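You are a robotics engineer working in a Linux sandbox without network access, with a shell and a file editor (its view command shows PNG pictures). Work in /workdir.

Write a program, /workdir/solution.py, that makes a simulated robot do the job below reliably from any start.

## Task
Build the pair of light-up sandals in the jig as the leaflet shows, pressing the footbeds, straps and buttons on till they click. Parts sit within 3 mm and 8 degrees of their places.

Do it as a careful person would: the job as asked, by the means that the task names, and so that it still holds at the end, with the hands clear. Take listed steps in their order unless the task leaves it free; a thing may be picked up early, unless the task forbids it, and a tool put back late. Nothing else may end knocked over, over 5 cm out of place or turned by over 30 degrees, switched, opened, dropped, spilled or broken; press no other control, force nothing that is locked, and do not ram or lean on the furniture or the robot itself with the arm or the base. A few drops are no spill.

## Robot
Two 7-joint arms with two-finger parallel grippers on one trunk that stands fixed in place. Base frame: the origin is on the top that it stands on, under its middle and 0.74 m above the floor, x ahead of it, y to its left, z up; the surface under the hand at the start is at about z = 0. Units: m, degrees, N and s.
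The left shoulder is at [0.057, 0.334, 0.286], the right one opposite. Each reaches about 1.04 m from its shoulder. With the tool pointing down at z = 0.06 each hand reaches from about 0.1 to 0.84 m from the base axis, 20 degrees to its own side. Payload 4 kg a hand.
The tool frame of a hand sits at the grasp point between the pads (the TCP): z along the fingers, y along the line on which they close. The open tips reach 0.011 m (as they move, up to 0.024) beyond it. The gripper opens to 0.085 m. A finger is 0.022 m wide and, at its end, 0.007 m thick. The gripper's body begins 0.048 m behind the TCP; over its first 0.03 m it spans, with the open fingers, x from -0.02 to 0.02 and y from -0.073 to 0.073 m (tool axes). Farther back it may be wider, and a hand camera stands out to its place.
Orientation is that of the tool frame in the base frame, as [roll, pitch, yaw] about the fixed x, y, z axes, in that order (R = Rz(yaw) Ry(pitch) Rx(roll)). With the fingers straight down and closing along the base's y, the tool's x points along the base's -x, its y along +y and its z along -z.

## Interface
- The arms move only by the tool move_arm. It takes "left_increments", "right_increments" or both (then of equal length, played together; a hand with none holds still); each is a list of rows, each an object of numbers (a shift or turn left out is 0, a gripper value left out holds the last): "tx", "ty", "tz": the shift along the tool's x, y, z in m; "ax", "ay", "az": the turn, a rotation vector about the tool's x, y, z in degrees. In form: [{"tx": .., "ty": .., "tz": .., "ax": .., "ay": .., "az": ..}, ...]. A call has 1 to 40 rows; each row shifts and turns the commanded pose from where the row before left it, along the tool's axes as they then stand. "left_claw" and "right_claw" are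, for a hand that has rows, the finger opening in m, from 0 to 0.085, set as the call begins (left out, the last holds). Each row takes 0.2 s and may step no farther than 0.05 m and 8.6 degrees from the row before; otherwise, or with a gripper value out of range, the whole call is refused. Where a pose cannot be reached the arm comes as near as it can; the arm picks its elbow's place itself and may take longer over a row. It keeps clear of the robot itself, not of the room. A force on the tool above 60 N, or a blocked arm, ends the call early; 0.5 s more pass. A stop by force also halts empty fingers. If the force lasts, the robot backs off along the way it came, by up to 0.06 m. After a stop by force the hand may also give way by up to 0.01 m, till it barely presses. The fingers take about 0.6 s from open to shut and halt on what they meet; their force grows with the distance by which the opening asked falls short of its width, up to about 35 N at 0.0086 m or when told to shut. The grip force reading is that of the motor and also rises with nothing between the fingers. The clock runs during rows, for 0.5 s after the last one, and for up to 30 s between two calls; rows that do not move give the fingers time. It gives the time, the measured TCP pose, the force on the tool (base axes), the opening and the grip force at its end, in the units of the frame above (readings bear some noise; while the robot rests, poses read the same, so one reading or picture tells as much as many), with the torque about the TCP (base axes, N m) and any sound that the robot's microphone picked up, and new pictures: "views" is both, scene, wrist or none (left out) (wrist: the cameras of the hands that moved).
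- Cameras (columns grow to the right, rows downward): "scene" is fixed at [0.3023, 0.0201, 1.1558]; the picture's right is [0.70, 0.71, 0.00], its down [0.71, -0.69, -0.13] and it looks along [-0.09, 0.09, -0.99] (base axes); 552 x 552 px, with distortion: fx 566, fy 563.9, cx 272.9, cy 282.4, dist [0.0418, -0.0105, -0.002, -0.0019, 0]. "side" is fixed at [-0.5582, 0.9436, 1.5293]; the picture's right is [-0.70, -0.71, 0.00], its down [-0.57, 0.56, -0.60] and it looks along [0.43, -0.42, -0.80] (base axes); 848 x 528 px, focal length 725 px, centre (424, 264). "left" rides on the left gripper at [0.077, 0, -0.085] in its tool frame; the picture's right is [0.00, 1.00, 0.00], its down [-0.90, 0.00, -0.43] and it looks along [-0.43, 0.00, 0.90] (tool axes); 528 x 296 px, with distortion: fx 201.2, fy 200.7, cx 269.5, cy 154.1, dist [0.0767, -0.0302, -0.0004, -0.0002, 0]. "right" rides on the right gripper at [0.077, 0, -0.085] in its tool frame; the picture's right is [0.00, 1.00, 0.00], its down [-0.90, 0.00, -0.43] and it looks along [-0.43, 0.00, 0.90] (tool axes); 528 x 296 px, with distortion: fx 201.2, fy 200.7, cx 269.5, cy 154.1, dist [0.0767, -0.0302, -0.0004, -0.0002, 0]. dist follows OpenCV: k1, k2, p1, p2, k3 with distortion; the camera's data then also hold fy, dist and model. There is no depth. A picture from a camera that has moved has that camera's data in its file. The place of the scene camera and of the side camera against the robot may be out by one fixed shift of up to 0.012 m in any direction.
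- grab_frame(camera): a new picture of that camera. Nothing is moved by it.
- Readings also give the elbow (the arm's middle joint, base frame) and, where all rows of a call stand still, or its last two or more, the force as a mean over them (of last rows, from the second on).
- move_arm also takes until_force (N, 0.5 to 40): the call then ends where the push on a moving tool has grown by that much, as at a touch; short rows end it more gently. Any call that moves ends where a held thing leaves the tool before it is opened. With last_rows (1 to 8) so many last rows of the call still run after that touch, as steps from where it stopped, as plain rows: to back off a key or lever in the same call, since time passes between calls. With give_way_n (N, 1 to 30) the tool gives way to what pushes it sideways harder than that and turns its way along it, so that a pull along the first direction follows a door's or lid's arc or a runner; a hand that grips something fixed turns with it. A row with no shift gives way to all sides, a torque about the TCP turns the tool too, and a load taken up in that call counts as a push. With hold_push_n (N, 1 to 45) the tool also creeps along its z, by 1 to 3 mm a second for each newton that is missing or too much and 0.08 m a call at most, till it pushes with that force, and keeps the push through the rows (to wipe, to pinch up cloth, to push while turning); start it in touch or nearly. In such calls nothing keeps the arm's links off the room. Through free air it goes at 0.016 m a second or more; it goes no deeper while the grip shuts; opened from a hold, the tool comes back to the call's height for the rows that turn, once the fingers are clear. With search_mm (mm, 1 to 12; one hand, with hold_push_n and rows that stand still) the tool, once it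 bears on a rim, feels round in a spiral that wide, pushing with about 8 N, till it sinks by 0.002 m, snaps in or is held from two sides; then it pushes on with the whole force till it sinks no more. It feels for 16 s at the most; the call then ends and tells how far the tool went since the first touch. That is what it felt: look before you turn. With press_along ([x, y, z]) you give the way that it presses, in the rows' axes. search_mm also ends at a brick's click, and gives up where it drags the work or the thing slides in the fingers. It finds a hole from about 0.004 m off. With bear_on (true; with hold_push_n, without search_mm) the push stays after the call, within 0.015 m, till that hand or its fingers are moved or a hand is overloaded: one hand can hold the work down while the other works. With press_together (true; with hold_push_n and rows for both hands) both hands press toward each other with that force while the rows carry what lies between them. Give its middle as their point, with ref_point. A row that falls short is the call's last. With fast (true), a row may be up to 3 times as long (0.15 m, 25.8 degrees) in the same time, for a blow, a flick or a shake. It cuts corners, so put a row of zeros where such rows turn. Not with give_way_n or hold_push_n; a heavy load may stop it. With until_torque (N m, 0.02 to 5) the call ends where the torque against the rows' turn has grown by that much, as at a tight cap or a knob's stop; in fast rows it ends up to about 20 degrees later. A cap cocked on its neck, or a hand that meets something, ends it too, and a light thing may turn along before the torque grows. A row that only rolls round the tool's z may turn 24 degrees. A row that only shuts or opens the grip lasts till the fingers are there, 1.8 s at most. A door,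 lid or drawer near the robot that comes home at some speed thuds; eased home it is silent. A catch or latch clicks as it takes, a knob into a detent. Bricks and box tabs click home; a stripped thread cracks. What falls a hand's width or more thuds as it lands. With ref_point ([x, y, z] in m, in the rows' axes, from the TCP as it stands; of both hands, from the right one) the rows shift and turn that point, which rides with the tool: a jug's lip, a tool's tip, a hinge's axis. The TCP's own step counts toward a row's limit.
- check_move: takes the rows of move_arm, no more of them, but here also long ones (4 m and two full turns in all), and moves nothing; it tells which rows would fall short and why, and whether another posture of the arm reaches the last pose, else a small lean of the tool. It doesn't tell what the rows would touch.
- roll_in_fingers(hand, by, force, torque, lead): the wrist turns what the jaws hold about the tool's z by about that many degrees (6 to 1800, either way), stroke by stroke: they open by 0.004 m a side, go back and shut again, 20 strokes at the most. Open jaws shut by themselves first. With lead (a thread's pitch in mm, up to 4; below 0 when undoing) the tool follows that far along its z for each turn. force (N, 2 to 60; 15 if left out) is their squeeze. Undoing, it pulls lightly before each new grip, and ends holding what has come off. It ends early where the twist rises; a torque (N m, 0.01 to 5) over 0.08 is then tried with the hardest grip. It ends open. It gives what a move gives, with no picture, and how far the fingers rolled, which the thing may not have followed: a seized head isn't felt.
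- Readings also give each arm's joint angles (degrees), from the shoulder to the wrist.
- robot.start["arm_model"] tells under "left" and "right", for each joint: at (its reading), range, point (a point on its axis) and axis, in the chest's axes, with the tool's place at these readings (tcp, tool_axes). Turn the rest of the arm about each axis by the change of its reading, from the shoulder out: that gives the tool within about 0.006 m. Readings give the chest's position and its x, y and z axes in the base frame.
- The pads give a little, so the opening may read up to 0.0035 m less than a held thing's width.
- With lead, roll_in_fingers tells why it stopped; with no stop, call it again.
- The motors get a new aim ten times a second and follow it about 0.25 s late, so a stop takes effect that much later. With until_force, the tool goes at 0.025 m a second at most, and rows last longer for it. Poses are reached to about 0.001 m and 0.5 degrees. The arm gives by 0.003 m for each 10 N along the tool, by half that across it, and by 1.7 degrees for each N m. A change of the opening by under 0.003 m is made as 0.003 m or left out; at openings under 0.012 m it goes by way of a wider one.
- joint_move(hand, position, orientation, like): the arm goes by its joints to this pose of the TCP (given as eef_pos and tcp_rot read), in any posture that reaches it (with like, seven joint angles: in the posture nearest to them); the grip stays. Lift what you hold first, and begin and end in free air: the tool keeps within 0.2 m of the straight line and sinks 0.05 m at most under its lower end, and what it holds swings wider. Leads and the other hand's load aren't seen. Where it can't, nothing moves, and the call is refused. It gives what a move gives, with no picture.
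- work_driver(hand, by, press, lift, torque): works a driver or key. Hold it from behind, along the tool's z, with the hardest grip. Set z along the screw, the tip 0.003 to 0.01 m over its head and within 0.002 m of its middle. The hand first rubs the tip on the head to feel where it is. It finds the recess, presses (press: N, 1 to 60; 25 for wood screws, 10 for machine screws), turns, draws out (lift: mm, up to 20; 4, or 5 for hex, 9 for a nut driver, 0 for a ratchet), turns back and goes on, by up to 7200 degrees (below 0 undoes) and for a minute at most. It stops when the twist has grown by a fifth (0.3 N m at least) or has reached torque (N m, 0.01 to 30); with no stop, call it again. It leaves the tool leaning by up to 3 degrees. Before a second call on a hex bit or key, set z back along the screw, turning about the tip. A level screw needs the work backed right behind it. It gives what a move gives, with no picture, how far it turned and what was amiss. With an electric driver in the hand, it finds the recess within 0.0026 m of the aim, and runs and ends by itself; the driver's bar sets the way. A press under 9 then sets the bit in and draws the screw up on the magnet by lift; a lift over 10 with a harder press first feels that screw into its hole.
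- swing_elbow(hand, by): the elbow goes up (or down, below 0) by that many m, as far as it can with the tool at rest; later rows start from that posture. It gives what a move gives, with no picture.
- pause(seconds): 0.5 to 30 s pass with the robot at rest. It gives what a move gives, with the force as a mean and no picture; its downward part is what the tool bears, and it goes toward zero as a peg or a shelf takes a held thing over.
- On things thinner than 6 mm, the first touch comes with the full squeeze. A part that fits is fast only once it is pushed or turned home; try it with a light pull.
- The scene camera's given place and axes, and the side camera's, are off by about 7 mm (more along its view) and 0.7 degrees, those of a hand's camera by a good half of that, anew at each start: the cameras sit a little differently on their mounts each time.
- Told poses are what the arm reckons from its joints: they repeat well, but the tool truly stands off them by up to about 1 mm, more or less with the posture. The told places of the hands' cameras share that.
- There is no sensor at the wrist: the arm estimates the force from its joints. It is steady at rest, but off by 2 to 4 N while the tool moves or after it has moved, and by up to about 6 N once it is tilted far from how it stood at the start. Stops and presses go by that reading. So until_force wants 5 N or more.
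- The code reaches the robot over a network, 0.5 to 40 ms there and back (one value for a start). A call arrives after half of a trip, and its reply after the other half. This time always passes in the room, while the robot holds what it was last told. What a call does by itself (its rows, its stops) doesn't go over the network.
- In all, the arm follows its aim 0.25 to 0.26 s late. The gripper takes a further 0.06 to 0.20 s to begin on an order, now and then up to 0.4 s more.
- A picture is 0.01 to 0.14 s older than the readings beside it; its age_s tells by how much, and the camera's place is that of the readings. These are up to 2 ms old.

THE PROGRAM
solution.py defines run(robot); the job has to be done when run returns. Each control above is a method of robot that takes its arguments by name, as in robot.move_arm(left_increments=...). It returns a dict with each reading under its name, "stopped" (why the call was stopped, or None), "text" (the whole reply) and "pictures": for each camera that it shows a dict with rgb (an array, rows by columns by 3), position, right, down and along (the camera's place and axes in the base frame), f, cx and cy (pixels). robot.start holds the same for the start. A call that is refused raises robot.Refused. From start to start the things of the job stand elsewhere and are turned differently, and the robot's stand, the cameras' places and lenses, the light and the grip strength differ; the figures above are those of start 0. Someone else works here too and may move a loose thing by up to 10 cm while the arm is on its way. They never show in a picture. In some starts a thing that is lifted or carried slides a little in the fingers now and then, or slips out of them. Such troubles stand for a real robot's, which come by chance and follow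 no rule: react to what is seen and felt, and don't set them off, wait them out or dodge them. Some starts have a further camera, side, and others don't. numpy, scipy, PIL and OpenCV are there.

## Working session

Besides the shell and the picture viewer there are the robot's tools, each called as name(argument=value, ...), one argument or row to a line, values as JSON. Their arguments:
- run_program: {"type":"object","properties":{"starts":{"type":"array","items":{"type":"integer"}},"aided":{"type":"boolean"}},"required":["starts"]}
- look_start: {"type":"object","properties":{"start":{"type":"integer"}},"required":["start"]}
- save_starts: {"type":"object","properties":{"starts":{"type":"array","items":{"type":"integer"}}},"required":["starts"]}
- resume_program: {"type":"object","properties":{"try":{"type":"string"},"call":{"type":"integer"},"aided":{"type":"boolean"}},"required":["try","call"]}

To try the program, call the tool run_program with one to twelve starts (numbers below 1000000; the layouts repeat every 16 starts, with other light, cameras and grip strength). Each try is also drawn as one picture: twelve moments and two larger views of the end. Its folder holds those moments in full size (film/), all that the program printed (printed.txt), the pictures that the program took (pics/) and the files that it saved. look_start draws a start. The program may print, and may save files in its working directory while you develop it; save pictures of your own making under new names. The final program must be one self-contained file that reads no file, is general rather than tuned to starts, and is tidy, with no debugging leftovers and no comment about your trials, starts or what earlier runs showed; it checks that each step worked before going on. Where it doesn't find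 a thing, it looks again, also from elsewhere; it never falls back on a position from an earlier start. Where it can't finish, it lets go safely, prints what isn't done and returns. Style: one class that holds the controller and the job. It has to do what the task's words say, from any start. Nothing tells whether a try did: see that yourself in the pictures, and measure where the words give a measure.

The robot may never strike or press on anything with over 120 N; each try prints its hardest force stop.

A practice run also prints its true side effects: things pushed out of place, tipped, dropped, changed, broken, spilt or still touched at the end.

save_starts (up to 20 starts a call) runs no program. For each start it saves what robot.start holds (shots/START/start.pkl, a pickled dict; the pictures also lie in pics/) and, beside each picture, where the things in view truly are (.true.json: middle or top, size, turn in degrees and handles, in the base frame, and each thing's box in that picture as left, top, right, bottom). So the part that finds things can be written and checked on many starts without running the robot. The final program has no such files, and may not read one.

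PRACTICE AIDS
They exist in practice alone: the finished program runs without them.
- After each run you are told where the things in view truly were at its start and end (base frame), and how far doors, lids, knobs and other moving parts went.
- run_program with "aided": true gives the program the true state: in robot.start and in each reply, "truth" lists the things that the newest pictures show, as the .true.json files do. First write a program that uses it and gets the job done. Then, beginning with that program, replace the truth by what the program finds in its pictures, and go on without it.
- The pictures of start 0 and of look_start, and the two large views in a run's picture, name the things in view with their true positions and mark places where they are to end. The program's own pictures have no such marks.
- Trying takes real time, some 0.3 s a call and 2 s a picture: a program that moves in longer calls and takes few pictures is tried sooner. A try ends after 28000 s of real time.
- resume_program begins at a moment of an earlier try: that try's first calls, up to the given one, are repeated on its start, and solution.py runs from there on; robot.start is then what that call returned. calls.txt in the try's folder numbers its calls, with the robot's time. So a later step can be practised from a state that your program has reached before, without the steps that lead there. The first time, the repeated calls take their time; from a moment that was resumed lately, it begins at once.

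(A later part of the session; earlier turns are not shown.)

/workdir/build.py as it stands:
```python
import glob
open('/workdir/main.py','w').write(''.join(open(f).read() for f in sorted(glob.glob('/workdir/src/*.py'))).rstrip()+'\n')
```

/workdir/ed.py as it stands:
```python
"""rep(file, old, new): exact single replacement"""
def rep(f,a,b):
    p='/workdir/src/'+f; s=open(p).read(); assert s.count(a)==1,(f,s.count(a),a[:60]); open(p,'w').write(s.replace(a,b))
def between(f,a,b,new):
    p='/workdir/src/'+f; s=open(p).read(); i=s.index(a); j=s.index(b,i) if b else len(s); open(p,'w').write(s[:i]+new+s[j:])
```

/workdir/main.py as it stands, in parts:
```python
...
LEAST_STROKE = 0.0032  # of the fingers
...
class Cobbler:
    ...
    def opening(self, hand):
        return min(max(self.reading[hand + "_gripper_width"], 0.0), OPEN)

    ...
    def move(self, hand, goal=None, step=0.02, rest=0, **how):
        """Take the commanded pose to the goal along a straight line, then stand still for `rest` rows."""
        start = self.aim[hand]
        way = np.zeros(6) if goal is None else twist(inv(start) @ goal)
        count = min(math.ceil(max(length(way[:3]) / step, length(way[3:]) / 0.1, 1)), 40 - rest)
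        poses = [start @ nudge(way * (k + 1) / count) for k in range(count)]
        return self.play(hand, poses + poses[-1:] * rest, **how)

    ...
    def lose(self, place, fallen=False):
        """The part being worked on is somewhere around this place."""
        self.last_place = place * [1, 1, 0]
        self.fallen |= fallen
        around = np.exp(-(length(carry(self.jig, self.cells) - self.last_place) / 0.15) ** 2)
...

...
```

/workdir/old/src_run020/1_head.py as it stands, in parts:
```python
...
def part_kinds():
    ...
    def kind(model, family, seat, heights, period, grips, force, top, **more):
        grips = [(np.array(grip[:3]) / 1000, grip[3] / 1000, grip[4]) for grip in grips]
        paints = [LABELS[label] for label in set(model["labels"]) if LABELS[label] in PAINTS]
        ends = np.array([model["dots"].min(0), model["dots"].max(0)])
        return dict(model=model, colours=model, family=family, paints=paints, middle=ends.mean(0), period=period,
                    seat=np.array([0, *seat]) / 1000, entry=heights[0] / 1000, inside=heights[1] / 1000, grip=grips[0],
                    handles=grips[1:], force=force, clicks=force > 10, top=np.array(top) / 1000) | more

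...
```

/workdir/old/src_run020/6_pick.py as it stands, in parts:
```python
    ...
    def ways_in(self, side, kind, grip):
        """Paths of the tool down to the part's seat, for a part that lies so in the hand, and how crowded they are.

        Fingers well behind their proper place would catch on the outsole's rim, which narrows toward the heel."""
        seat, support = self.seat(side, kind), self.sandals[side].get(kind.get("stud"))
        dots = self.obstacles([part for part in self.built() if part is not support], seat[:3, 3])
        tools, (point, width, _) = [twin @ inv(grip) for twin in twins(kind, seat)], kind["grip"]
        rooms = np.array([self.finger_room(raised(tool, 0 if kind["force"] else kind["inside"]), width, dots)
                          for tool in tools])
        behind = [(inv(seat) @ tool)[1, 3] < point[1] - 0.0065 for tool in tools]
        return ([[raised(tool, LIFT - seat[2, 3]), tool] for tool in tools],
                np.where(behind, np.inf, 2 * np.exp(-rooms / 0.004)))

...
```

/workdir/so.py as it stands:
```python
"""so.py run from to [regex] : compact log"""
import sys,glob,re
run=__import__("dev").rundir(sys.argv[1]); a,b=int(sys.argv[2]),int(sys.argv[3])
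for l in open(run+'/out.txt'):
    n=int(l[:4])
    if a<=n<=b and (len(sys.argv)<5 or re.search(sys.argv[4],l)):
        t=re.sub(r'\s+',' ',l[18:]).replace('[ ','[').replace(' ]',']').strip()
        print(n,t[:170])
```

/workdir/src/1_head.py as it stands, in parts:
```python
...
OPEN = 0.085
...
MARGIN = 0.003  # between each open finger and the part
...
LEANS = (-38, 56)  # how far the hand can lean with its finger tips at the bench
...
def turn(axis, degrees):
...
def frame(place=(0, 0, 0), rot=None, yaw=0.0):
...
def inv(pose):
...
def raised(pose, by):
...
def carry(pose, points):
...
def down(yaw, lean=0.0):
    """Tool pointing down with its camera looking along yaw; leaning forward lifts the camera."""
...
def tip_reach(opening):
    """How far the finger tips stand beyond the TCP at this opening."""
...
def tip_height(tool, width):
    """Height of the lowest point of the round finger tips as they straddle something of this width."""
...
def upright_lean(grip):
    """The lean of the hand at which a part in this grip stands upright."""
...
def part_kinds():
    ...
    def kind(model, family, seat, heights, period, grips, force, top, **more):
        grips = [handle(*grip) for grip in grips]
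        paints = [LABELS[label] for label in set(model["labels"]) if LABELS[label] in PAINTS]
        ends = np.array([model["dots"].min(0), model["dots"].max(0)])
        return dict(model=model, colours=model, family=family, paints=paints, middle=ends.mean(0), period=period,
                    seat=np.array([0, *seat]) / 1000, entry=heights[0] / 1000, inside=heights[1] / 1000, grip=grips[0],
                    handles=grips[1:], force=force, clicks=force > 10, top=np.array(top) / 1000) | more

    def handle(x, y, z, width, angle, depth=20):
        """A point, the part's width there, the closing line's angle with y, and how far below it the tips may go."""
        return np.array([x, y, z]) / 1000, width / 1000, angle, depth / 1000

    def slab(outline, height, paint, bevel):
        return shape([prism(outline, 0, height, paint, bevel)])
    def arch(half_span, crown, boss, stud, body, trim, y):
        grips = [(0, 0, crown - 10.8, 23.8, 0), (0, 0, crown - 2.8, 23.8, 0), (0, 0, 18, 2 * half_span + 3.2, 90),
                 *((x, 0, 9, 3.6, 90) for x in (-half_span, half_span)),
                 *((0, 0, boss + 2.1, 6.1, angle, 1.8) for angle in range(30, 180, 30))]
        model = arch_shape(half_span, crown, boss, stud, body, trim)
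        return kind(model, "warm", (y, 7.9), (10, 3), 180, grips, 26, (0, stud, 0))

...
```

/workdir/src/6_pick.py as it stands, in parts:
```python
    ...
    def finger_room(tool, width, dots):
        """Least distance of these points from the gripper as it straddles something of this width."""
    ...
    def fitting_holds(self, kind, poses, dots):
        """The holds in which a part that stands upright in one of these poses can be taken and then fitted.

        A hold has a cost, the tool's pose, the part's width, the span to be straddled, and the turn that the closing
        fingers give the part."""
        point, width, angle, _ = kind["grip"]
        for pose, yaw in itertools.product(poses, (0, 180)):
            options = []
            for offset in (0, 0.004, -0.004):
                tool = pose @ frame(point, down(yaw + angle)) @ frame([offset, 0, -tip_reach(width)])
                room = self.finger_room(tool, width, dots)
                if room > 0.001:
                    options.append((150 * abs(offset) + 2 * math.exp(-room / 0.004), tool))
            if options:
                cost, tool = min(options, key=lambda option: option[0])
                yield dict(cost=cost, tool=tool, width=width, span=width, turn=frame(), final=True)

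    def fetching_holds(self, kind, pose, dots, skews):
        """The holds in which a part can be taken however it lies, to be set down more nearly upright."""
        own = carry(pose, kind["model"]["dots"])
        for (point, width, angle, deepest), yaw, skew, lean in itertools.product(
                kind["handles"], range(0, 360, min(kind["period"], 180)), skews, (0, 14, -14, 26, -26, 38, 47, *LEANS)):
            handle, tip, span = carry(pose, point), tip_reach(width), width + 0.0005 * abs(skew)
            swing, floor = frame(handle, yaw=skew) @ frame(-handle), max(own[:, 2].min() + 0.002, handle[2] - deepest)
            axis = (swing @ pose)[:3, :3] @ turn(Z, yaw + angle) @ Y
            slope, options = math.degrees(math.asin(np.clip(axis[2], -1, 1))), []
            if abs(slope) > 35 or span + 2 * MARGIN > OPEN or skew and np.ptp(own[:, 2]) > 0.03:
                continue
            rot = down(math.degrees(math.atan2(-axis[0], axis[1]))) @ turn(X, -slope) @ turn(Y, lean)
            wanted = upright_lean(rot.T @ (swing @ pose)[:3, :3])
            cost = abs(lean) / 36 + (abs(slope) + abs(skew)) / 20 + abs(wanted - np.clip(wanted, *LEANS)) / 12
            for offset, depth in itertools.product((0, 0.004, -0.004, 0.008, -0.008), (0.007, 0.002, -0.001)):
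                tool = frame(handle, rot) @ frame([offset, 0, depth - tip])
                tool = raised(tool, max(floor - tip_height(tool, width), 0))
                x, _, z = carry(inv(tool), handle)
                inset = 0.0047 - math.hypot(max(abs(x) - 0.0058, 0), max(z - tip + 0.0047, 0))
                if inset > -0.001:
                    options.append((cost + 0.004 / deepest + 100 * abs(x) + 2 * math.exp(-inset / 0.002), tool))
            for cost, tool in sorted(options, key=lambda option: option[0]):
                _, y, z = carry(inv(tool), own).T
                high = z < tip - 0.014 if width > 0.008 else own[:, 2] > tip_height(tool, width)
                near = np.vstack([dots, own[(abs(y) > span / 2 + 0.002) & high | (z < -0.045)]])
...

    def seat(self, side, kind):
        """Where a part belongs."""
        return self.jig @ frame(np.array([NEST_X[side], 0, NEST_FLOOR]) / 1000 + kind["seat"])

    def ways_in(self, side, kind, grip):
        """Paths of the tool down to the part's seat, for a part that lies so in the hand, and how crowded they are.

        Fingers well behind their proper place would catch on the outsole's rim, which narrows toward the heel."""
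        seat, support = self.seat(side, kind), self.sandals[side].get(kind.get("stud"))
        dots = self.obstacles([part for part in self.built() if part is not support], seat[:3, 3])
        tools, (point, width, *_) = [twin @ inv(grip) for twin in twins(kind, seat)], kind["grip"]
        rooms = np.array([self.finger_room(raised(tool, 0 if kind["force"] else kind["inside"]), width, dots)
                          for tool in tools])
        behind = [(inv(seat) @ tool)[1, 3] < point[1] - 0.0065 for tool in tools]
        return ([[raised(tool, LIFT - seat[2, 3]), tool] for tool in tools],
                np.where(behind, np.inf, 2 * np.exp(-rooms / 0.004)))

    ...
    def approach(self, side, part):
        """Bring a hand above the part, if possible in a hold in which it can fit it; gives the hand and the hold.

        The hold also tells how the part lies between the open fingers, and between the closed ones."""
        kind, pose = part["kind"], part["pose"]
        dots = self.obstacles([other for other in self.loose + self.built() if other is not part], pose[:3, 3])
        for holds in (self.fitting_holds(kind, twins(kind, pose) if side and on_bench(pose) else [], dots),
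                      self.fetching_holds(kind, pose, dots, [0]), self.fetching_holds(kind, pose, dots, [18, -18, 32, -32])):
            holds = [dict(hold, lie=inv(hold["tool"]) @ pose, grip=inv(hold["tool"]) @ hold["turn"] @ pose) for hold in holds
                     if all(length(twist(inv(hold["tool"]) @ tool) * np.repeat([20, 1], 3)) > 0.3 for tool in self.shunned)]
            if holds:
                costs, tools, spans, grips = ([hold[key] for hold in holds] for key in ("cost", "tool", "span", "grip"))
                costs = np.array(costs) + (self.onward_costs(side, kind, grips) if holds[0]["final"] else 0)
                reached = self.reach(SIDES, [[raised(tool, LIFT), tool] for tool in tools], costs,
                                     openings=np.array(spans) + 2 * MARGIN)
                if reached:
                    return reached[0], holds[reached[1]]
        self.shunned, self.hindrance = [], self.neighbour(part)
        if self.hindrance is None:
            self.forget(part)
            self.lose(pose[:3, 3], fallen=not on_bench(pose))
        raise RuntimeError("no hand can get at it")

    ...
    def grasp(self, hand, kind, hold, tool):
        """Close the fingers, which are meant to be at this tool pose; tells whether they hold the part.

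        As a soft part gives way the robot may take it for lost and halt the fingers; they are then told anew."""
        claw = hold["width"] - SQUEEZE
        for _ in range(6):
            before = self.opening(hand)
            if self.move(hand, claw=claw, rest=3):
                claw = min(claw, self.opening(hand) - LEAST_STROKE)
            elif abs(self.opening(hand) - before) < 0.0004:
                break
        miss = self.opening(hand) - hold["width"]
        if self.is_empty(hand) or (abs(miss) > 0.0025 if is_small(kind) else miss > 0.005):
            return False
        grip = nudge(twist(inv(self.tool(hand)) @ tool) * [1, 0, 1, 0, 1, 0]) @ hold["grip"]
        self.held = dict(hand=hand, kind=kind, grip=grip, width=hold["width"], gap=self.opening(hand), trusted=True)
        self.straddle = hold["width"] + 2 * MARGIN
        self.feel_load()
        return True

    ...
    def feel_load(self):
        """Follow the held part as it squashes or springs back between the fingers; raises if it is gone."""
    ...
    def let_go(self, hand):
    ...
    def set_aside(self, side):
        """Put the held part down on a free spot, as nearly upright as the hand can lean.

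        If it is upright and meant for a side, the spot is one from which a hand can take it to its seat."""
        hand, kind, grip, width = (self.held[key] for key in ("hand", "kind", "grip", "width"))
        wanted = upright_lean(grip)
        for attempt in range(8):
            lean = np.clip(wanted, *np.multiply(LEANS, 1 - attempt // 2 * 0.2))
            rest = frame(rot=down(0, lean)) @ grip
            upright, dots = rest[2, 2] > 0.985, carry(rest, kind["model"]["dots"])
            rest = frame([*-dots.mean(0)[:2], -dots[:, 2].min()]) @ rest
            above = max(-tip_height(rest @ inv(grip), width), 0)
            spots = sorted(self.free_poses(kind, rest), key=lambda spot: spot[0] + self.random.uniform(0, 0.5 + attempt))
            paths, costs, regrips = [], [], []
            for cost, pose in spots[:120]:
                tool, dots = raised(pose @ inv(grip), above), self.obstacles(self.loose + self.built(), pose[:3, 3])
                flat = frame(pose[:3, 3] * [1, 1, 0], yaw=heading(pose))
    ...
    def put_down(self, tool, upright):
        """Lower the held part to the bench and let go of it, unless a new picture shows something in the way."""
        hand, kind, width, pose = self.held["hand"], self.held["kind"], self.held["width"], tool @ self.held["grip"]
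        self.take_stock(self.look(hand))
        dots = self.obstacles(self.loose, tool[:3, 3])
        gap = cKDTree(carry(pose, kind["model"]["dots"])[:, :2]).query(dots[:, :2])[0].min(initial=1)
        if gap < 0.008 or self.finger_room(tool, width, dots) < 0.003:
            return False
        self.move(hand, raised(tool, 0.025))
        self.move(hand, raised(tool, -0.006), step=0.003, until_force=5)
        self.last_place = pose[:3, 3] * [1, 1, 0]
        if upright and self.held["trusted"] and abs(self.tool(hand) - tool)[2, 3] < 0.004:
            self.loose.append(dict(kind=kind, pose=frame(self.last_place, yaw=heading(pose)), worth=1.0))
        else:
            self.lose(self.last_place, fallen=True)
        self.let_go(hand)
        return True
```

```bash
cd /workdir; python3 so.py 22_49 496 600 | cut -c1-150 | head -90;  ./py tmp/tr.py 22_49 'toe strap' 496 600 | head -30
```

```text
496 > install ==== right toe strap
496 > pick [187.1 -495.97] 16 worth 0.42
496 > travel left [188.91 -488.79 178.5] yaw -104 lean 38
498 hover l z178.2 err [0.49 -0.01 -0.3] F [0.5, -0.2, 2.4] w12.4 g 0.1
499 fit look_again q0.56 d [0.51 1.17 0.] [-0. -0. 1.14] at [187.28 -494.71 0.] 17.0
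500 pick l z87.9 err [-0.11 0.19 -0.6] F [0.4, 2.3, 4.1] w12.4 g 0.0
501 fit look_closely q0.54 d [0.5 1.19 0.] [0. -0. 1.08] at [187.26 -494.69 0.] 16.9
502 rise l z132.0 err [-0.21 0.19 -0.3] F [1.0, 1.5, 2.7] w12.4 g 0.1
502 NOTE toe strap for the right sandal: it isn't where it was
502 > search
503 vantage l z131.6 err [-0.11 0.29 -0.7] F [1.0, 1.5, 2.8] w85.3 g 0.0
504 vantage r z659.8 err [-0.5 -0.2 -0.2] F [-0.6, 1.4, -0.3] w85.3 g 0.0
504 > travel right [255.21 -428.8 178.57] yaw 30 lean 25
504 > travel left [444.9 329.9 660.] yaw -0 lean 50
508 > pick [186.68 -495.17] 16 worth 0.25
508 > travel left [187.62 -491.36 179.54] yaw 76 lean 26
508 > travel right [444.9 -330.1 660.] yaw -0 lean 50
512 hover l z179.4 err [-0.02 0.36 -0.14] F [0.6, 1.6, -0.2] w11.6 g 0.1
514 pick l z89.5 err [0.12 0.24 -0.04] F [2.0, 0.8, 3.3] w11.6 g 0.0
515 fit look_closely q0.44 d [-0.4 -0.99 0.] [-0. -0. 0.03] at [187.02 -495.9 0.] 16.1
516 pick l z89.8 err [0.33 -0.01 0.26] F [2.1, 1.3, 1.9] w11.6 g 0.1
517 pick l z70.4 err [0.13 0.09 0.86] F [1.2, 0.9, 6.5] w11.6 g 0.0
518 grasp l z70.4 err [0.33 0.49 0.86] F [0.8, 1.4, 4.4] w0.0 g 26.6
519 grasp l z70.0 err [0.43 0.49 0.46] F [1.0, 1.4, 4.0] w0.0 g 26.6
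519 NOTE toe strap for the right sandal: the fingers didn't get hold of it
520 let_go l z70.2 err [0.33 0.49 0.66] F [1.6, 1.3, 2.2] w11.9 g 0.5
521 rise l z131.8 err [0.63 0.49 0.27] F [0.7, 1.4, 1.0] w11.9 g 0.0
521 > search
522 vantage l z131.7 err [0.53 0.49 0.17] F [0.7, 1.4, 1.1] w84.8 g 0.0
522 > travel left [184.98 -417.04 189.04] yaw -90 lean 15
525 > travel left [187.14 -447.68 124.36] yaw -90 lean 15
527 > travel left [203.22 -472.15 131.7] yaw 60 lean 25
530 > travel left [187.14 -467.84 131.7] yaw 90 lean 25
532 > pick [186.28 -496.86] 16 worth 1.00
532 > travel left [189.6 -483.37 175.42] yaw -104 lean 56
535 hover l z175.3 err [0.2 0.27 -0.12] F [-0.4, 0.5, 2.1] w11.6 g 0.1
536 fit look_again q0.55 d [0.61 0.31 0.] [-0. 0. 0.9] at [186.78 -496.39 0.] 17.1
537 pick l z85.3 err [0. -0.43 -0.1] F [-0.7, 2.0, 2.7] w11.6 g 0.1
538 fit look_closely q0.59 d [0.63 0.55 0.] [-0. 0. 1.6] at [186.73 -496.16 0.] 17.8
539 pick l z85.5 err [-0.08 -0.41 0.1] F [-0.2, 1.9, 1.7] w11.6 g 0.1
540 pick l z66.4 err [-0.08 -0.41 0.98] F [-1.1, -0.5, 4.6] w11.6 g 0.1
541 grasp l z67.4 err [-1.48 -1.01 1.98] F [-2.1, -0.5, 6.4] w3.5 g 32.4
542 grasp l z67.5 err [-1.28 -1.01 2.08] F [-2.0, -0.7, 6.2] w3.5 g 32.3
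543 pick l z75.2 err [-0.28 0.19 -0.22] F [0.2, 2.1, 2.5] w3.5 g 31.7
544 rise l z180.9 err [0.02 -0.41 1.02] F [-1.4, 1.8, 2.7] w3.5 g 32.2
544 > set_aside
544 > travel left [314.11 -100.73 177.69] yaw -135 lean 56
548 put_down l z92.3 err [-0.01 0.33 -0.39] F [-0.4, 1.2, 3.9] w3.5 g 31.9
549 put_down l z67.6 err [0. 0. 0.] F [-0.5, 1.6, 5.1] w3.5 g 32.4 {'stopped': "stopped in row 11 (left hand): the force on the tool changed by as muc
550 let_go l z67.4 err [-0.6 0.8 -0.2] F [-1.3, 1.6, 4.2] w11.9 g 0.1
551 rise l z128.5 err [-0.5 1.2 -0.16] F [0.1, 2.2, 1.7] w11.9 g 0.0
551 > pick [305.43 -109.41] -15 worth 1.00
551 > travel left [305.43 -109.41 164.94] yaw 165 lean 0
554 hover l z164.5 err [0.27 0.41 -0.44] F [0.0, 1.3, 0.1] w30.0 g 0.1
556 pick l z88.8 err [0.08 0.68 0.36] F [0.6, 0.8, 0.6] w30.0 g 0.0
557 fit look_closely q0.57 d [0.52 -0.03 0.] [0. 0. 0.03] at [306.81 -112.04 0.] -15.0
558 pick l z88.9 err [0.39 0.04 0.46] F [0.2, 1.3, 0.3] w30.0 g 0.1
559 pick l z54.9 err [-0.11 0.74 -0.04] F [0.2, -0.1, 2.2] w30.0 g 0.1
560 grasp l z56.1 err [0.59 0.14 1.16] F [-0.2, 0.4, 4.3] w16.7 g 13.8
561 grasp l z56.0 err [0.59 0.14 1.06] F [-0.2, 0.5, 4.3] w16.7 g 14.0
562 pick l z65.9 err [0.09 0.04 0.96] F [1.1, -0.3, -1.2] w16.7 g 14.0
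563 rise l z166.5 err [-0.51 0.24 0.06] F [1.8, 1.2, -0.9] w16.7 g 14.3
564 fit see_load q0.62 d [0.15 -0.02 0.01] [0. -0.03 0.24] at [305.95 -111.62 110.51] -14.9
564 > place
564 > travel left [315.18 17.59 165.99] yaw -90 lean 0
566 fit see_load q0.28 d [0.25 0. 0.02] [-0. -0. -0.32] at [314.91 18.17 109.83] 89.5
566 fit see_seat q0.86 d [0.59 0.62 0.01] [0. 0. -0.23] at [275.8 16.39 10.4] -90.1
567 align l z114.7 err [-0.1 0.56 0.39] F [1.5, 0.8, 0.2] w19.7 g 20.3
568 align l z92.6 err [0.3 0.26 0.29] F [2.5, 0.6, 0.7] w22.4 g 37.4
569 fit see_load q0.49 d [-0.03 -0.01 0.02] [0. -0.01 -0.05] at [316.12 16.39 36.85] 89.8
569 fit see_seat q0.86 d [-0.39 0.01 -0.05] [0. 0. 0.04] at [275.81 16.78 10.34] -90.0
569 > enter home z 74.0
570 enter l z87.4 err [-0.79 0.7 -0.03] F [0.3, -0.6, 0.7] w22.4 g 36.8
571 sink l z86.1 err [-0.07 -0.3 0.16] F [-0.5, 0.1, 0.1] w22.4 g 36.0
572 sink l z84.5 err [-0.03 -0.14 0.04] F [-0.2, 0.4, 0.5] w22.4 g 36.8
573 sink l z83.8 err [0.3 -0.12 0.83] F [-0.4, -0.6, 1.9] w22.4 g 36.7
574 sink l z83.5 err [0.75 0.05 2.01] F [-0.6, 0.1, 4.2] w22.4 g 36.8
575 enter l z85.7 err [-0.15 0.25 0.21] F [0.7, 0.4, -0.6] w22.4 g 37.2
576 enter l z88.0 err [0.41 0.2 0.57] F [0.0, 1.0, -2.0] w22.4 g 36.6
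577 sink l z85.7 err [-0.04 -0.31 0.] F [0.2, 1.3, -0.5] w22.4 g 37.4
578 sink l z84.5 err [0.39 0.34 0.54] F [0.6, 1.2, 0.8] w22.4 g 37.1
579 sink l z83.8 err [0.48 0.31 1.57] F [1.8, 2.2, 4.5] w22.4 g 36.6
580 sink l z83.8 err [0.83 0.22 3.3] F [0.3, 2.7, 7.6] w22.4 g 37.2
581 enter l z84.6 err [0.03 0.82 0.1] F [1.8, 1.1, 0.1] w22.4 g 36.4
582 enter l z87.6 err [-0.5 0.3 0.17] F [1.4, 0.6, 0.8] w22.4 g 37.0
583 sink l z85.6 err [0.4 0.55 -0.09] F [0.9, 1.0, 1.9] w22.4 g 37.0
584 sink l z84.1 err [0.12 0.17 0.14] F [1.3, 1.5, 1.3] w22.4 g 36.3
585 sink l z83.6 err [0.12 -0.27 1.37] F [1.9, 1.1, 4.1] w22.4 g 37.2
586 sink l z83.1 err [0.23 -0.69 2.61] F [0.9, 0.3, 6.5] w22.4 g 37.2
587 enter l z85.1 err [-0.37 0.41 0.61] F [0.9, 2.4, 0.3] w22.4 g 36.3
497 joint t856 toe strap [316 124  45] yaw -90.0 tilt 0 [0.02, 0.07] in tool -  
497 joint t856 toe strap [ 187 -495   25] yaw -164.0 tilt 0 [0.0, 0.05] in tool -  
517 move_ t899 toe strap [ 187 -495   24] yaw -164.0 tilt 0 [0.0, 0.049] in tool [17  0 43]  
518 move_ t900 toe strap [ 186 -497   24] yaw -164.0 tilt 2 [-0.002, 0.049] in tool [15 -1 44]  
520 move_ t903 toe strap [ 187 -497   25] yaw -164.0 tilt 1 [0.0, 0.05] in tool [15  0 43]  
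521 move_ t905 toe strap [ 186 -497   25] yaw -164.0 tilt 0 [0.0, 0.05] in tool -  
540 move_ t962 toe strap [ 186 -496   24] yaw -164.0 tilt 0 [-0.001, 0.049] in tool [-28   1  35]  
541 move_ t964 toe strap [ 188 -498   25] yaw -162.0 tilt 1 [0.0, 0.05] in tool [-27  -3  35]  
542 move_ t965 toe strap [ 188 -498   25] yaw -161.0 tilt 1 [0.0, 0.05] in tool [-28  -3  35]  
543 move_ t966 toe strap [ 189 -496   33] yaw -162.0 tilt 1 [0.008, 0.058] in tool [-28  -2  35]  
544 move_ t968 toe strap [ 189 -497  139] yaw -162.0 tilt 1 [0.113, 0.164] in tool [-27  -2  35]  
545 joint t975 toe strap [ 290 -135  172] yaw 173.0 tilt 8 [0.142, 0.201] in tool [-27  -3  35]  
546 joint t976 toe strap [ 306 -112  136] yaw 165.0 tilt 1 [0.111, 0.161] in tool [-27  -2  35]  
548 move_ t978 toe strap [ 306 -112   50] yaw 165.0 tilt 1 [0.025, 0.075] in tool [-27  -3  35]  
549 move_ t981 toe strap [ 306 -113   25] yaw 165.0 tilt 2 [0.0, 0.05] in tool [-27  -2  35] stopped in row 11 (left hand): the force on the to 
550 move_ t983 toe strap [ 306 -112   25] yaw 165.0 tilt 0 [0.0, 0.05] in tool [-28  -3  35]  
562 move_ t1002 toe strap [ 306 -112   35] yaw 165.0 tilt 0 [0.01, 0.06] in tool [ 1  0 31]  
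563 move_ t1004 toe strap [ 305 -112  135] yaw 165.0 tilt 0 [0.11, 0.16] in tool [ 1 -1 31]  
565 joint t1010 toe strap [315  17 134] yaw -90.0 tilt 1 [0.11, 0.159] in tool [ 1  0 32]  
566 grab_ t1010 toe strap [315  17 135] yaw -90.0 tilt 1 [0.11, 0.159] in tool [ 1  0 31]  
567 move_ t1011 toe strap [316  16  84] yaw -90.0 tilt 1 [0.059, 0.108] in tool [ 1  0 31]  
568 move_ t1013 toe strap [316  16  62] yaw -90.0 tilt 0 [0.037, 0.087] in tool [ 1  0 31]  
570 move_ t1014 toe strap [315  17  56] yaw -90.0 tilt 0 [0.031, 0.081] in tool [ 1  0 31]  
571 move_ t1015 toe strap [316  15  55] yaw -90.0 tilt 0 [0.03, 0.08] in tool [ 1  0 31]  
572 move_ t1016 toe strap [316  16  53] yaw -90.0 tilt 0 [0.028, 0.078] in tool [ 1  0 32]  
573 move_ t1016 toe strap [316  16  53] yaw -90.0 tilt 1 [0.028, 0.078] in tool [ 1  0 31]  
574 move_ t1017 toe strap [317  16  53] yaw -90.0 tilt 0 [0.028, 0.077] in tool [ 1 -1 31]  
575 move_ t1018 toe strap [316  16  55] yaw -90.0 tilt 0 [0.03, 0.08] in tool [ 2 -1 31]  
576 move_ t1018 toe strap [316  15  57] yaw -90.0 tilt 0 [0.032, 0.082] in tool [ 1  0 31]  
578 move_ t1020 toe strap [316  15  53] yaw -90.0 tilt 0 [0.028, 0.078] in tool [ 2  0 32]  
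```

```bash
cd /workdir; cp -r src old/src_stud; cat > tmp/e.py <<'E'
import sys; sys.path.insert(0,'/workdir')
from ed import *
rep('1_head.py',''',
                 *((0, 0, boss + 2.1, 6.1, angle, 1.8) for angle in range(30, 180, 30))]''',']')
rep('1_head.py','''    def handle(x, y, z, width, angle, depth=20):
        """A point, the part's width there, the closing line's angle with y, and how far below it the tips may go."""
        return np.array([x, y, z]) / 1000, width / 1000, angle, depth / 1000

''','')
rep('1_head.py','grips = [handle(*grip) for grip in grips]','grips = [(np.array(grip[:3]) / 1000, grip[3] / 1000, grip[4]) for grip in grips]')
rep('6_pick.py','point, width, angle, _ = kind["grip"]','point, width, angle = kind["grip"]')
rep('6_pick.py','tools, (point, width, *_) = [twin','tools, (point, width, _) = [twin')
between('6_pick.py','    def fetching_holds','    def seat','''    def fetching_holds(self, kind, pose, dots, twists):
        """The holds in which a part can be taken however it lies, to be set down more nearly upright.

        Fingers that are twisted about the vertical turn a low part as they close. A tall part would topple, so they
        are tilted sideways instead."""
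        own = carry(pose, kind["model"]["dots"])
        for (point, width, angle), yaw, twisted, lean in itertools.product(
                kind["handles"], range(0, 360, min(kind["period"], 180)), twists, (0, 14, -14, 26, -26, 38, 47, *LEANS)):
            skew, roll = (0, twisted) if np.ptp(own[:, 2]) > 0.03 else (twisted, 0)
            handle, tip, span = carry(pose, point), tip_reach(width), width + 0.0005 * abs(twisted)
            swing = frame(handle, yaw=skew) @ frame(-handle)
            axis = (swing @ pose)[:3, :3] @ turn(Z, yaw + angle) @ Y
            slope, options = math.degrees(math.asin(np.clip(axis[2], -1, 1))) + roll, []
            if abs(slope) > 35 or span + 2 * MARGIN > OPEN or roll and not 0.008 < width < 0.03:
                continue
            rot = down(math.degrees(math.atan2(-axis[0], axis[1]))) @ turn(X, -slope) @ turn(Y, lean)
            wanted = upright_lean(rot.T @ (swing @ pose)[:3, :3])
            cost = abs(lean) / 36 + (abs(slope) + abs(skew)) / 20 + abs(wanted - np.clip(wanted, *LEANS)) / 12
            for offset, depth in itertools.product((0, 0.004, -0.004, 0.008, -0.008), (0.007, 0.002, -0.001)):
                tool = frame(handle, rot) @ frame([offset, 0, depth - tip])
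                tool = raised(tool, max(own[:, 2].min() + 0.002 - tip_height(tool, width) , 0) - abs(roll) * width / 130)
                x, _, z = carry(inv(tool), handle)
                inset = 0.0047 - math.hypot(max(abs(x) - 0.0058, 0), max(z - tip + 0.0047, 0))
                if inset > -0.001:
                    options.append((cost + 100 * abs(x) + 2 * math.exp(-inset / 0.002), tool))
            for cost, tool in sorted(options, key=lambda option: option[0]):
                _, y, z = carry(inv(tool), own).T
                high = z < tip - 0.014 if width > 0.008 else own[:, 2] > tip_height(tool, width)
                near = np.vstack([dots, own[(abs(y) > span / 2 + 0.002) & high | (z < -0.045)]])
                room = self.finger_room(tool, span, near)
                if room > 0.001 and self.finger_room(raised(tool, 0.02), span, near) > 0.001:
                    yield dict(cost=cost + 2 * math.exp(-room / 0.004), tool=tool, width=width, span=span, turn=swing,
                               final=False)
                    break

''')
rep('6_pick.py','[18, -18, 32, -32]','[16, -16, 30, -30]')
rep('6_pick.py','''        self.straddle = hold["width"] + 2 * MARGIN
        self.feel_load()''','''        self.feel_load()''')
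rep('6_pick.py','''        wanted = upright_lean(grip)
''','''        wanted, roll = upright_lean(grip), np.clip(math.degrees(math.asin(grip[1, 2])), -35, 35)
''')
rep('6_pick.py','rest = frame(rot=down(0, lean)) @ grip','rest = frame(rot=down(0) @ turn(X, -roll) @ turn(Y, lean)) @ grip')
E
python3 tmp/e.py && python3 build.py; cat >> tmp/appr.py <<'E'
        g=hold['grip']; print('   upright check',(down(0)@turn(X,-math.degrees(math.asin(g[1,2])))@turn(Y,upright_lean(g))@g[:3,:3])[2],'y',hold['tool'][:3,1],'handle in tool',(carry(hold['lie'],kind['handles'][0][0])*1e3).round(1),tip_reach(hold['width']))
E
./py tmp/appr.py
```

```text
  travel left [ 0.19 -0.49  0.16] [ 76.  60.  -0.  43. -18.  47. -79.]
20_49 toe strap [ 0.19 -0.5 ] left final False w 0.0238 z [-0.1  -0.53 -0.84] tip 0.0142 skew 0 t0.5
   upright check [-0. -0.  1.] y [ 0.24 -0.83  0.5 ] handle in tool [-1.2  2.7 12.2] 0.023842716071254433
  travel left [ 0.19 -0.48  0.16] [ 76.  60.   0.  44. -18.  47. -79.]
19_33 toe strap [ 0.19 -0.5 ] left final False w 0.0238 z [-0.1  -0.53 -0.84] tip 0.0184 skew 0 t0.5
   upright check [ 0. -0.  1.] y [ 0.24 -0.83  0.5 ] handle in tool [-1.2  2.7 17.2] 0.023842716071254433
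  travel right [ 0.23 -0.45  0.17] [ -8.  13.   0. 130.  21.  58.  30.]
19_28 heel strap [ 0.23 -0.47] right final False w 0.0055 z [-0.35 -0.27 -0.9 ] tip 0.0337 skew 0 t0.3
   upright check [0. 0. 1.] y [ 0.61 -0.79  0.  ] handle in tool [ 6.2 26.9 25.5] 0.024134201483088452
```

```bash
cd /workdir; cat > tmp/e.py <<'E'
import sys; sys.path.insert(0,'/workdir')
from ed import *
rep('6_pick.py','''            handle, tip, span = carry(pose, point), tip_reach(width), width + 0.0005 * abs(twisted)
''','''            handle, span = carry(pose, point), width + 0.0005 * abs(twisted)
            tip = tip_reach(width) - width / 2 * math.sin(math.radians(abs(roll)))
''')
rep('6_pick.py','tip_height(tool, width) , 0) - abs(roll) * width / 130)','tip_height(tool, width), 0))')
E
python3 tmp/e.py && python3 build.py; ./py tmp/appr.py
```

```text
  travel left [ 0.19 -0.49  0.16] [ 76.  61.  -0.  42. -18.  48. -80.]
20_49 toe strap [ 0.19 -0.5 ] left final False w 0.0238 z [-0.1  -0.53 -0.84] tip 0.0147 skew 0 t0.4
   upright check [-0. -0.  1.] y [ 0.24 -0.83  0.5 ] handle in tool [ 0.   0.  10.9] 0.023842716071254433
  travel left [ 0.19 -0.49  0.16] [ 76.  61.  -0.  42. -17.  48. -80.]
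19_33 toe strap [ 0.19 -0.5 ] left final False w 0.0238 z [-0.1  -0.53 -0.84] tip 0.0147 skew 0 t0.5
   upright check [ 0. -0.  1.] y [ 0.24 -0.83  0.5 ] handle in tool [-0.   0.  10.9] 0.023842716071254433
  travel right [ 0.23 -0.45  0.17] [ -8.  13.   0. 130.  21.  58.  30.]
19_28 heel strap [ 0.23 -0.47] right final False w 0.0055 z [-0.35 -0.27 -0.9 ] tip 0.0337 skew 0 t0.3
   upright check [0. 0. 1.] y [ 0.61 -0.79  0.  ] handle in tool [ 6.2 26.9 25.5] 0.024134201483088452
```

resume_program(
  try="020_start49",
  call=495,
  aided=true,
)

```text
start 49: the program ran to its end; ended at 937 s after 52 calls; force stops 0; side effects: none; picture: runs/023_start49/film.png
truly, at the start (base frame, m): left outsole middle [0.272, 0.24, 0.009], turned -92.0 degrees; light module middle [0.092, 0.41, 0.004], turned -144.0 degrees; arch shank middle [0.248, 0.574, 0.004], turned -110.0 degrees; ball cushion middle [0.009, 0.466, 0.004], turned -24.0 degrees; right outsole middle [0.316, -0.083, 0.009], turned -91.0 degrees; light module middle [0.266, -0.425, 0.004], turned -28.0 degrees; arch shank middle [0.168, -0.404, 0.004], turned -49.0 degrees; ball cushion middle [0.493, -0.369, 0.004], turned 133.0 degrees; left footbed middle [0.216, -0.212, 0.005], turned -123.0 degrees; toe strap middle [0.116, 0.585, 0.025], turned 108.0 degrees; flower button middle [0.195, 0.435, 0.005], turned -122.0 degrees; instep strap middle [0.417, 0.279, 0.03], turned 43.0 degrees; round button middle [0.212, 0.508, 0.005], turned -42.0 degrees; heel strap middle [0.333, 0.498, 0.023], turned -97.0 degrees; right footbed middle [0.345, 0.384, 0.005], turned -89.0 degrees; toe strap middle [0.187, -0.495, 0.025], turned -164.0 degrees
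truly, at the end (base frame, m): left outsole middle [0.277, 0.123, 0.019], turned -90.0 degrees; light module middle [0.22, 0.123, 0.019], turned -89.0 degrees; arch shank middle [0.265, 0.123, 0.019], turned 91.0 degrees; ball cushion middle [0.318, 0.124, 0.019], turned -99.0 degrees; right outsole middle [0.277, 0.017, 0.019], turned -90.0 degrees; light module middle [0.22, 0.017, 0.019], turned -90.0 degrees; arch shank middle [0.265, 0.017, 0.019], turned 90.0 degrees; left footbed middle [0.277, 0.123, 0.029], turned -90.0 degrees; toe strap middle [0.316, 0.124, 0.045], turned -90.0 degrees; flower button middle [0.195, 0.435, 0.005], turned -122.0 degrees; instep strap middle [0.417, 0.279, 0.03], turned 43.0 degrees; round button middle [0.212, 0.508, 0.005], turned -42.0 degrees; heel strap middle [0.333, 0.498, 0.023], turned -97.0 degrees; right footbed middle [0.277, 0.017, 0.029], turned -91.0 degrees; toe strap middle [0.316, 0.017, 0.044], turned -90.0 degrees; flower button middle [0.32, -0.363, 0.005], turned 52.0 degrees
/workdir/runs/023_start49
[937 s] #548 both sandals are built
refusals 0 real 95
```

```bash
cd /workdir; python3 so.py 23_49 496 530 | cut -c1-150 | head -50;  ./py tmp/tr.py 23_49 'toe strap' 496 520 | head -30
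```

```text
496 > install ==== right toe strap
496 > pick [187.1 -495.97] 16 worth 0.42
496 > travel left [188.2 -490.17 158.25] yaw 9 lean 33
498 hover l z158.5 err [-0.6 0.17 0.25] F [0.8, 2.0, 0.8] w45.1 g 0.1
500 pick l z100.8 err [-0.09 0.12 0.03] F [-0.9, 0.6, 2.3] w45.1 g 0.0
501 fit look_closely q0.53 d [-0.49 -0.22 0.] [-0. -0. -0.05] at [186.43 -495.18 0.] 16.2
502 pick l z101.3 err [0.41 0.27 0.53] F [-0.9, 0.6, 2.3] w45.1 g 0.1
503 pick l z47.7 err [0.11 -0.03 -0.55] F [-0.4, 0.2, 2.4] w45.1 g 0.1
504 grasp l z47.7 err [0.11 -0.03 -0.55] F [0.4, 0.2, 2.1] w16.5 g 11.4
505 grasp l z47.8 err [0.11 -0.03 -0.45] F [0.4, 0.2, 2.1] w16.5 g 11.3
506 pick l z57.6 err [0.01 -0.33 -0.65] F [0.9, 0.7, 0.3] w16.5 g 11.0
507 rise l z160.6 err [0.31 -0.03 -0.33] F [1.4, 0.1, 0.9] w16.5 g 11.4
507 > set_aside
507 > travel left [368.06 -104.61 157.89] yaw -7 lean 33
511 put_down l z72.2 err [-0.86 0.51 -0.69] F [0.9, 0.8, 2.3] w16.5 g 11.1
512 put_down l z45.6 err [0. 0. 0.] F [1.1, 1.9, 1.9] w15.9 g 10.3 {'stopped': "stopped in row 11 (left hand): the force on the tool changed by as muc
513 let_go l z46.0 err [-0.4 0.5 0.4] F [2.0, 1.7, 1.3] w45.1 g 0.0
514 rise l z143.0 err [0.6 0.3 0.89] F [0.7, 0.9, 0.4] w45.1 g 0.0
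514 > pick [365.32 -109.68] 0 worth 1.00
514 > travel left [365.32 -109.68 164.94] yaw 0 lean 0
516 hover l z164.8 err [0.08 0.18 -0.14] F [0.8, 1.8, 1.3] w30.5 g 0.1
518 pick l z87.9 err [0.02 0.38 -0.54] F [0.9, 1.4, 0.1] w30.5 g 0.0
519 fit look_closely q0.56 d [-0.32 0.36 0.] [-0. -0. 0.22] at [364.77 -103.41 0.] -0.8
520 pick l z88.2 err [-0.27 0.51 -0.24] F [1.4, 1.0, 0.4] w30.5 g 0.0
521 pick l z54.7 err [-0.17 0.01 -0.24] F [1.7, 0.6, 2.2] w30.5 g 0.0
522 grasp l z56.3 err [-0.17 -0.09 1.36] F [1.6, 0.2, 3.6] w16.5 g 15.5
523 grasp l z56.3 err [-0.17 -0.09 1.36] F [1.7, 0.2, 3.6] w16.5 g 15.5
524 pick l z65.5 err [0.13 -0.29 0.56] F [-0.3, 0.3, -1.1] w16.5 g 15.7
525 rise l z168.5 err [0.03 -0.19 0.61] F [0.7, 1.8, -0.9] w16.5 g 15.8
526 fit see_load q0.50 d [-0.44 -0. 0.01] [0. 0.06 -0.01] at [364.44 -103.5 112.21] -1.0
526 > place
526 > travel left [315.19 17.4 166.29] yaw 90 lean 0
528 fit see_load q0.48 d [0.49 -0.01 0.01] [0. 0.01 -0.15] at [314.91 16.82 110.01] 89.5
528 fit see_seat q0.82 d [0.69 0.39 0.01] [0. -0. -0.23] at [275.57 16.3 10.39] -90.1
529 align l z114.1 err [0.43 0.24 -0.5] F [1.1, 0.9, 1.5] w19.2 g 21.7
530 align l z92.8 err [-0.07 0.14 0.2] F [1.2, 1.7, 2.4] w22.4 g 36.5
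497 joint t856 toe strap [316 124  45] yaw -90.0 tilt 0 [0.02, 0.07] in tool -  
497 joint t856 toe strap [ 187 -495   25] yaw -164.0 tilt 0 [0.0, 0.05] in tool -  
504 move_ t866 toe strap [ 187 -494   24] yaw -164.0 tilt 0 [0.0, 0.049] in tool [ 4 -8 22]  
505 move_ t867 toe strap [ 187 -494   25] yaw -164.0 tilt 0 [0.0, 0.049] in tool [ 3 -8 22]  
506 move_ t868 toe strap [ 187 -494   34] yaw -164.0 tilt 0 [0.009, 0.059] in tool [ 4 -8 22]  
507 move_ t871 toe strap [ 187 -493  137] yaw -164.0 tilt 0 [0.113, 0.162] in tool [ 4 -9 22]  
508 joint t876 toe strap [ 351 -344  199] yaw -164.0 tilt 4 [0.172, 0.227] in tool [ 3 -9 22]  
509 joint t879 toe strap [ 366 -108  135] yaw 180.0 tilt 0 [0.11, 0.16] in tool [ 3 -8 22]  
511 move_ t881 toe strap [ 365 -108   49] yaw 180.0 tilt 0 [0.024, 0.074] in tool [ 3 -8 22]  
512 move_ t884 toe strap [ 366 -108   23] yaw 180.0 tilt 2 [-0.002, 0.048] in tool [ 3 -9 21] stopped in row 11 (left hand): the force on the to 
513 move_ t886 toe strap [366 -99  26] yaw 180.0 tilt 19 [-0.001, 0.053] in tool [  2 -15  14]  
514 move_ t888 toe strap [ 365 -104   25] yaw 179.0 tilt 0 [0.0, 0.05] in tool -  
```

```bash
cd /workdir; cat > tmp/e.py <<'E'
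import sys; sys.path.insert(0,'/workdir')
from ed import *
rep('6_pick.py','''            self.lose(self.last_place, fallen=True)
        self.let_go(hand)
''','''            self.lose(self.last_place, fallen=True)
        self.held = None
        self.move(hand, claw=max(width, self.opening(hand) + LEAST_STROKE), rest=3)
        self.let_go(hand)
''')
E
python3 tmp/e.py && python3 build.py
```

```text
(no output)
```

resume_program(
  try="020_start49",
  call=495,
  aided=true,
)

```text
start 49: the program ran to its end; ended at 937 s after 53 calls; force stops 0; side effects: none; picture: runs/024_start49/film.png
truly, at the start (base frame, m): left outsole middle [0.272, 0.24, 0.009], turned -92.0 degrees; light module middle [0.092, 0.41, 0.004], turned -144.0 degrees; arch shank middle [0.248, 0.574, 0.004], turned -110.0 degrees; ball cushion middle [0.009, 0.466, 0.004], turned -24.0 degrees; right outsole middle [0.316, -0.083, 0.009], turned -91.0 degrees; light module middle [0.266, -0.425, 0.004], turned -28.0 degrees; arch shank middle [0.168, -0.404, 0.004], turned -49.0 degrees; ball cushion middle [0.493, -0.369, 0.004], turned 133.0 degrees; left footbed middle [0.216, -0.212, 0.005], turned -123.0 degrees; toe strap middle [0.116, 0.585, 0.025], turned 108.0 degrees; flower button middle [0.195, 0.435, 0.005], turned -122.0 degrees; instep strap middle [0.417, 0.279, 0.03], turned 43.0 degrees; round button middle [0.212, 0.508, 0.005], turned -42.0 degrees; heel strap middle [0.333, 0.498, 0.023], turned -97.0 degrees; right footbed middle [0.345, 0.384, 0.005], turned -89.0 degrees; toe strap middle [0.187, -0.495, 0.025], turned -164.0 degrees
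truly, at the end (base frame, m): left outsole middle [0.277, 0.123, 0.019], turned -90.0 degrees; right outsole middle [0.276, 0.017, 0.019], turned -90.0 degrees; left footbed middle [0.277, 0.123, 0.029], turned -90.0 degrees; toe strap middle [0.316, 0.124, 0.045], turned -90.0 degrees; flower button middle [0.195, 0.435, 0.005], turned -122.0 degrees; instep strap middle [0.417, 0.279, 0.03], turned 43.0 degrees; round button middle [0.212, 0.508, 0.005], turned -42.0 degrees; heel strap middle [0.333, 0.498, 0.023], turned -97.0 degrees; right footbed middle [0.276, 0.017, 0.029], turned -91.0 degrees; toe strap middle [0.315, 0.016, 0.044], turned -90.0 degrees; flower button middle [0.32, -0.363, 0.005], turned 52.0 degrees; instep strap middle [0.405, -0.264, 0.03], turned -8.0 degrees; round button middle [0.334, -0.189, 0.005], turned 87.0 degrees; heel strap middle [0.179, -0.35, 0.023], turned 177.0 degrees
/workdir/runs/024_start49
[937 s] #549 both sandals are built
refusals 0 real 101
```

```bash
cd /workdir; ./py tmp/tr.py 24_49 'toe strap' 508 520 | head -30; cat tmp/slips.py; ./py tmp/slips.py 19 20 | head -60
```

```text
508 joint t875 toe strap [316 124  45] yaw -90.0 tilt 0 [0.02, 0.07] in tool -  
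508 joint t875 toe strap [ 352 -345  199] yaw -164.0 tilt 4 [0.172, 0.226] in tool [ 4 -8 22]  
509 joint t879 toe strap [ 366 -109  135] yaw -180.0 tilt 1 [0.11, 0.16] in tool [ 4 -8 22]  
511 move_ t881 toe strap [ 366 -109   50] yaw 180.0 tilt 2 [0.024, 0.075] in tool [ 4 -8 22]  
512 move_ t884 toe strap [ 366 -108   23] yaw 180.0 tilt 0 [-0.002, 0.048] in tool [ 3 -9 21] stopped in row 11 (left hand): the force on the to 
513 move_ t885 toe strap [ 366 -109   25] yaw 180.0 tilt 0 [0.0, 0.05] in tool [ 3 -7 20]  
import sys,dev,glob,re,numpy as np
for d in sorted(sum((glob.glob(f'runs/{int(r):03d}_*') for r in sys.argv[1:]),[])):
    try: lines=open(d+'/out.txt').read().splitlines()
    except: continue
    hits=[(int(l[:4]),l) for l in lines if 'NOTE' in l and ('slipped' in l or 'slid' in l)]
    if not hits: continue
    L=dev.records(d+'/log.pkl')
    for n,l in hits:
        nm,kw,out=L[n]
        if nm=='grab_frame': print(d[5:],n,l.split('NOTE')[1][:60],'(seen)'); continue
        k=n-1
        while isinstance(L[k][2],str) or 'left_eef_pos' not in L[k][2]: k-=1
        b=L[k][2]; hand=kw.get('hand') or ('left' if 'left_increments' in kw else 'right')
        g=n
        while not(L[g][0]=='move_arm' and hand+'_claw' in L[g][1]): g-=1
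        print(d[5:],n,l.split('NOTE')[1].split(' for')[0],nm,'dt %.1f'%(out['time']-b['time']),'since grasp %.1f'%(out['time']-L[g][2]['time']),'moved %.0f'%(1e3*np.linalg.norm(np.subtract(out[hand+'_eef_pos'],b[hand+'_eef_pos']))),'of %.0f'%(1e3*np.linalg.norm(np.subtract(kw['position'],b[hand+'_eef_pos']))) if nm=='joint_move' else '','w',b[hand+'_gripper_width'],out[hand+'_gripper_width'],'f',b[hand+'_finger_force'],out[hand+'_finger_force'],'|',str(out['stopped'])[:110],out.get('heard'))
019_start26 404  arch shank move_arm dt 2.4 since grasp 3.5 moved 101  w 0.012 0.0 f 43.6 2.8 | None thud
019_start29 240  arch shank joint_move dt 2.5 since grasp 6.0 moved 168 of 432 w 0.0121 0.0 f 30.8 25.1 | stopped (left hand): the held thing left the tool; the commanded pose is now the measured one thud
019_start29 315  arch shank move_arm dt 1.6 since grasp 13.6 moved 47  w 0.0376 0.0269 f 30.7 0.1 | stopped in row 3 (right hand): the held thing left the tool; the commanded pose is now the measured one thud
019_start29 699  heel strap joint_move dt 3.4 since grasp 6.6 moved 138 of 413 w 0.0476 0.0452 f 5.0 0.1 | stopped (right hand): the held thing left the tool; the commanded pose is now the measured one None
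019_start29 795  round button move_arm dt 1.3 since grasp 14.1 moved 55  w 0.0156 0.0036 f 30.9 0.0 | stopped in row 4 (right hand): the held thing left the tool; the commanded pose is now the measured one thud
019_start30 422  toe strap move_arm dt 1.6 since grasp 1.6 moved 9  w 0.0625 0.0628 f 4.3 8.8 | stopped in row 3 (left hand): the held thing left the tool; the commanded pose is now the measured one None
020_start41 237  arch shank joint_move dt 4.0 since grasp 7.4 moved 380 of 389 w 0.012 0.0 f 31.1 24.7 | stopped (right hand): the held thing left the tool; the commanded pose is now the measured one thud
020_start42 119  light module joint_move dt 3.9 since grasp 7.4 moved 42 of 210 w 0.0273 0.0156 f 40.1 0.1 | stopped (left hand): the held thing left the tool; the commanded pose is now the measured one thud
020_start42 242  arch shank joint_move dt 5.1 since grasp 8.5 moved 331 of 331 w 0.0121 0.0 f 39.3 31.9 | stopped (left hand): the held thing left the tool; the commanded pose is now the measured one None
020_start42 311  arch shank joint_move dt 2.0 since grasp 5.5 moved 72 of 351 w 0.0121 0.0 f 40.0 32.2 | stopped (right hand): the held thing left the tool; the commanded pose is now the measured one None
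020_start42 351  arch shank joint_move dt 1.7 since grasp 5.2 moved 46 of 232 w 0.0121 0.0 f 39.9 32.4 | stopped (right hand): the held thing left the tool; the commanded pose is now the measured one thud
020_start42 548  right footbed for the right sandal: it has slid in the fing (seen)
020_start43 158  light module joint_move dt 2.0 since grasp 5.4 moved 83 of 312 w 0.02 0.0099 f 29.7 0.1 | stopped (right hand): the held thing left the tool; the commanded pose is now the measured one thud
020_start43 662  heel strap move_arm dt 2.2 since grasp 3.3 moved 84  w 0.0476 0.0456 f 5.4 0.1 | stopped in row 8 (left hand): the held thing left the tool; the commanded pose is now the measured one None
020_start43 828  flower button joint_move dt 5.9 since grasp 9.3 moved 230 of 428 w 0.0204 0.0092 f 32.4 0.0 | stopped (left hand): the held thing left the tool; the commanded pose is now the measured one thud
020_start43 908  flower button move_arm dt 2.4 since grasp 3.5 moved 103  w 0.0204 0.0092 f 32.5 0.0 | stopped in row 9 (right hand): the held thing left the tool; the commanded pose is now the measured one thud
020_start45 128  light module move_arm dt 1.9 since grasp 3.0 moved 79  w 0.0199 0.0101 f 28.4 0.1 | stopped in row 7 (right hand): the held thing left the tool; the commanded pose is now the measured one None
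020_start45 410  left footbed for the left sandal: it has slid in the finger (seen)
020_start55 97  left outsole move_arm dt 1.4 since grasp 8.3 moved 42  w 0.0185 0.0143 f 17.4 0.1 | stopped in row 3 (right hand): the held thing left the tool; the commanded pose is now the measured one thud
020_start55 840  flower button move_arm dt 1.8 since grasp 14.9 moved 83  w 0.0203 0.0091 f 34.8 0.0 | stopped in row 5 (right hand): the held thing left the tool; the commanded pose is now the measured one None
```

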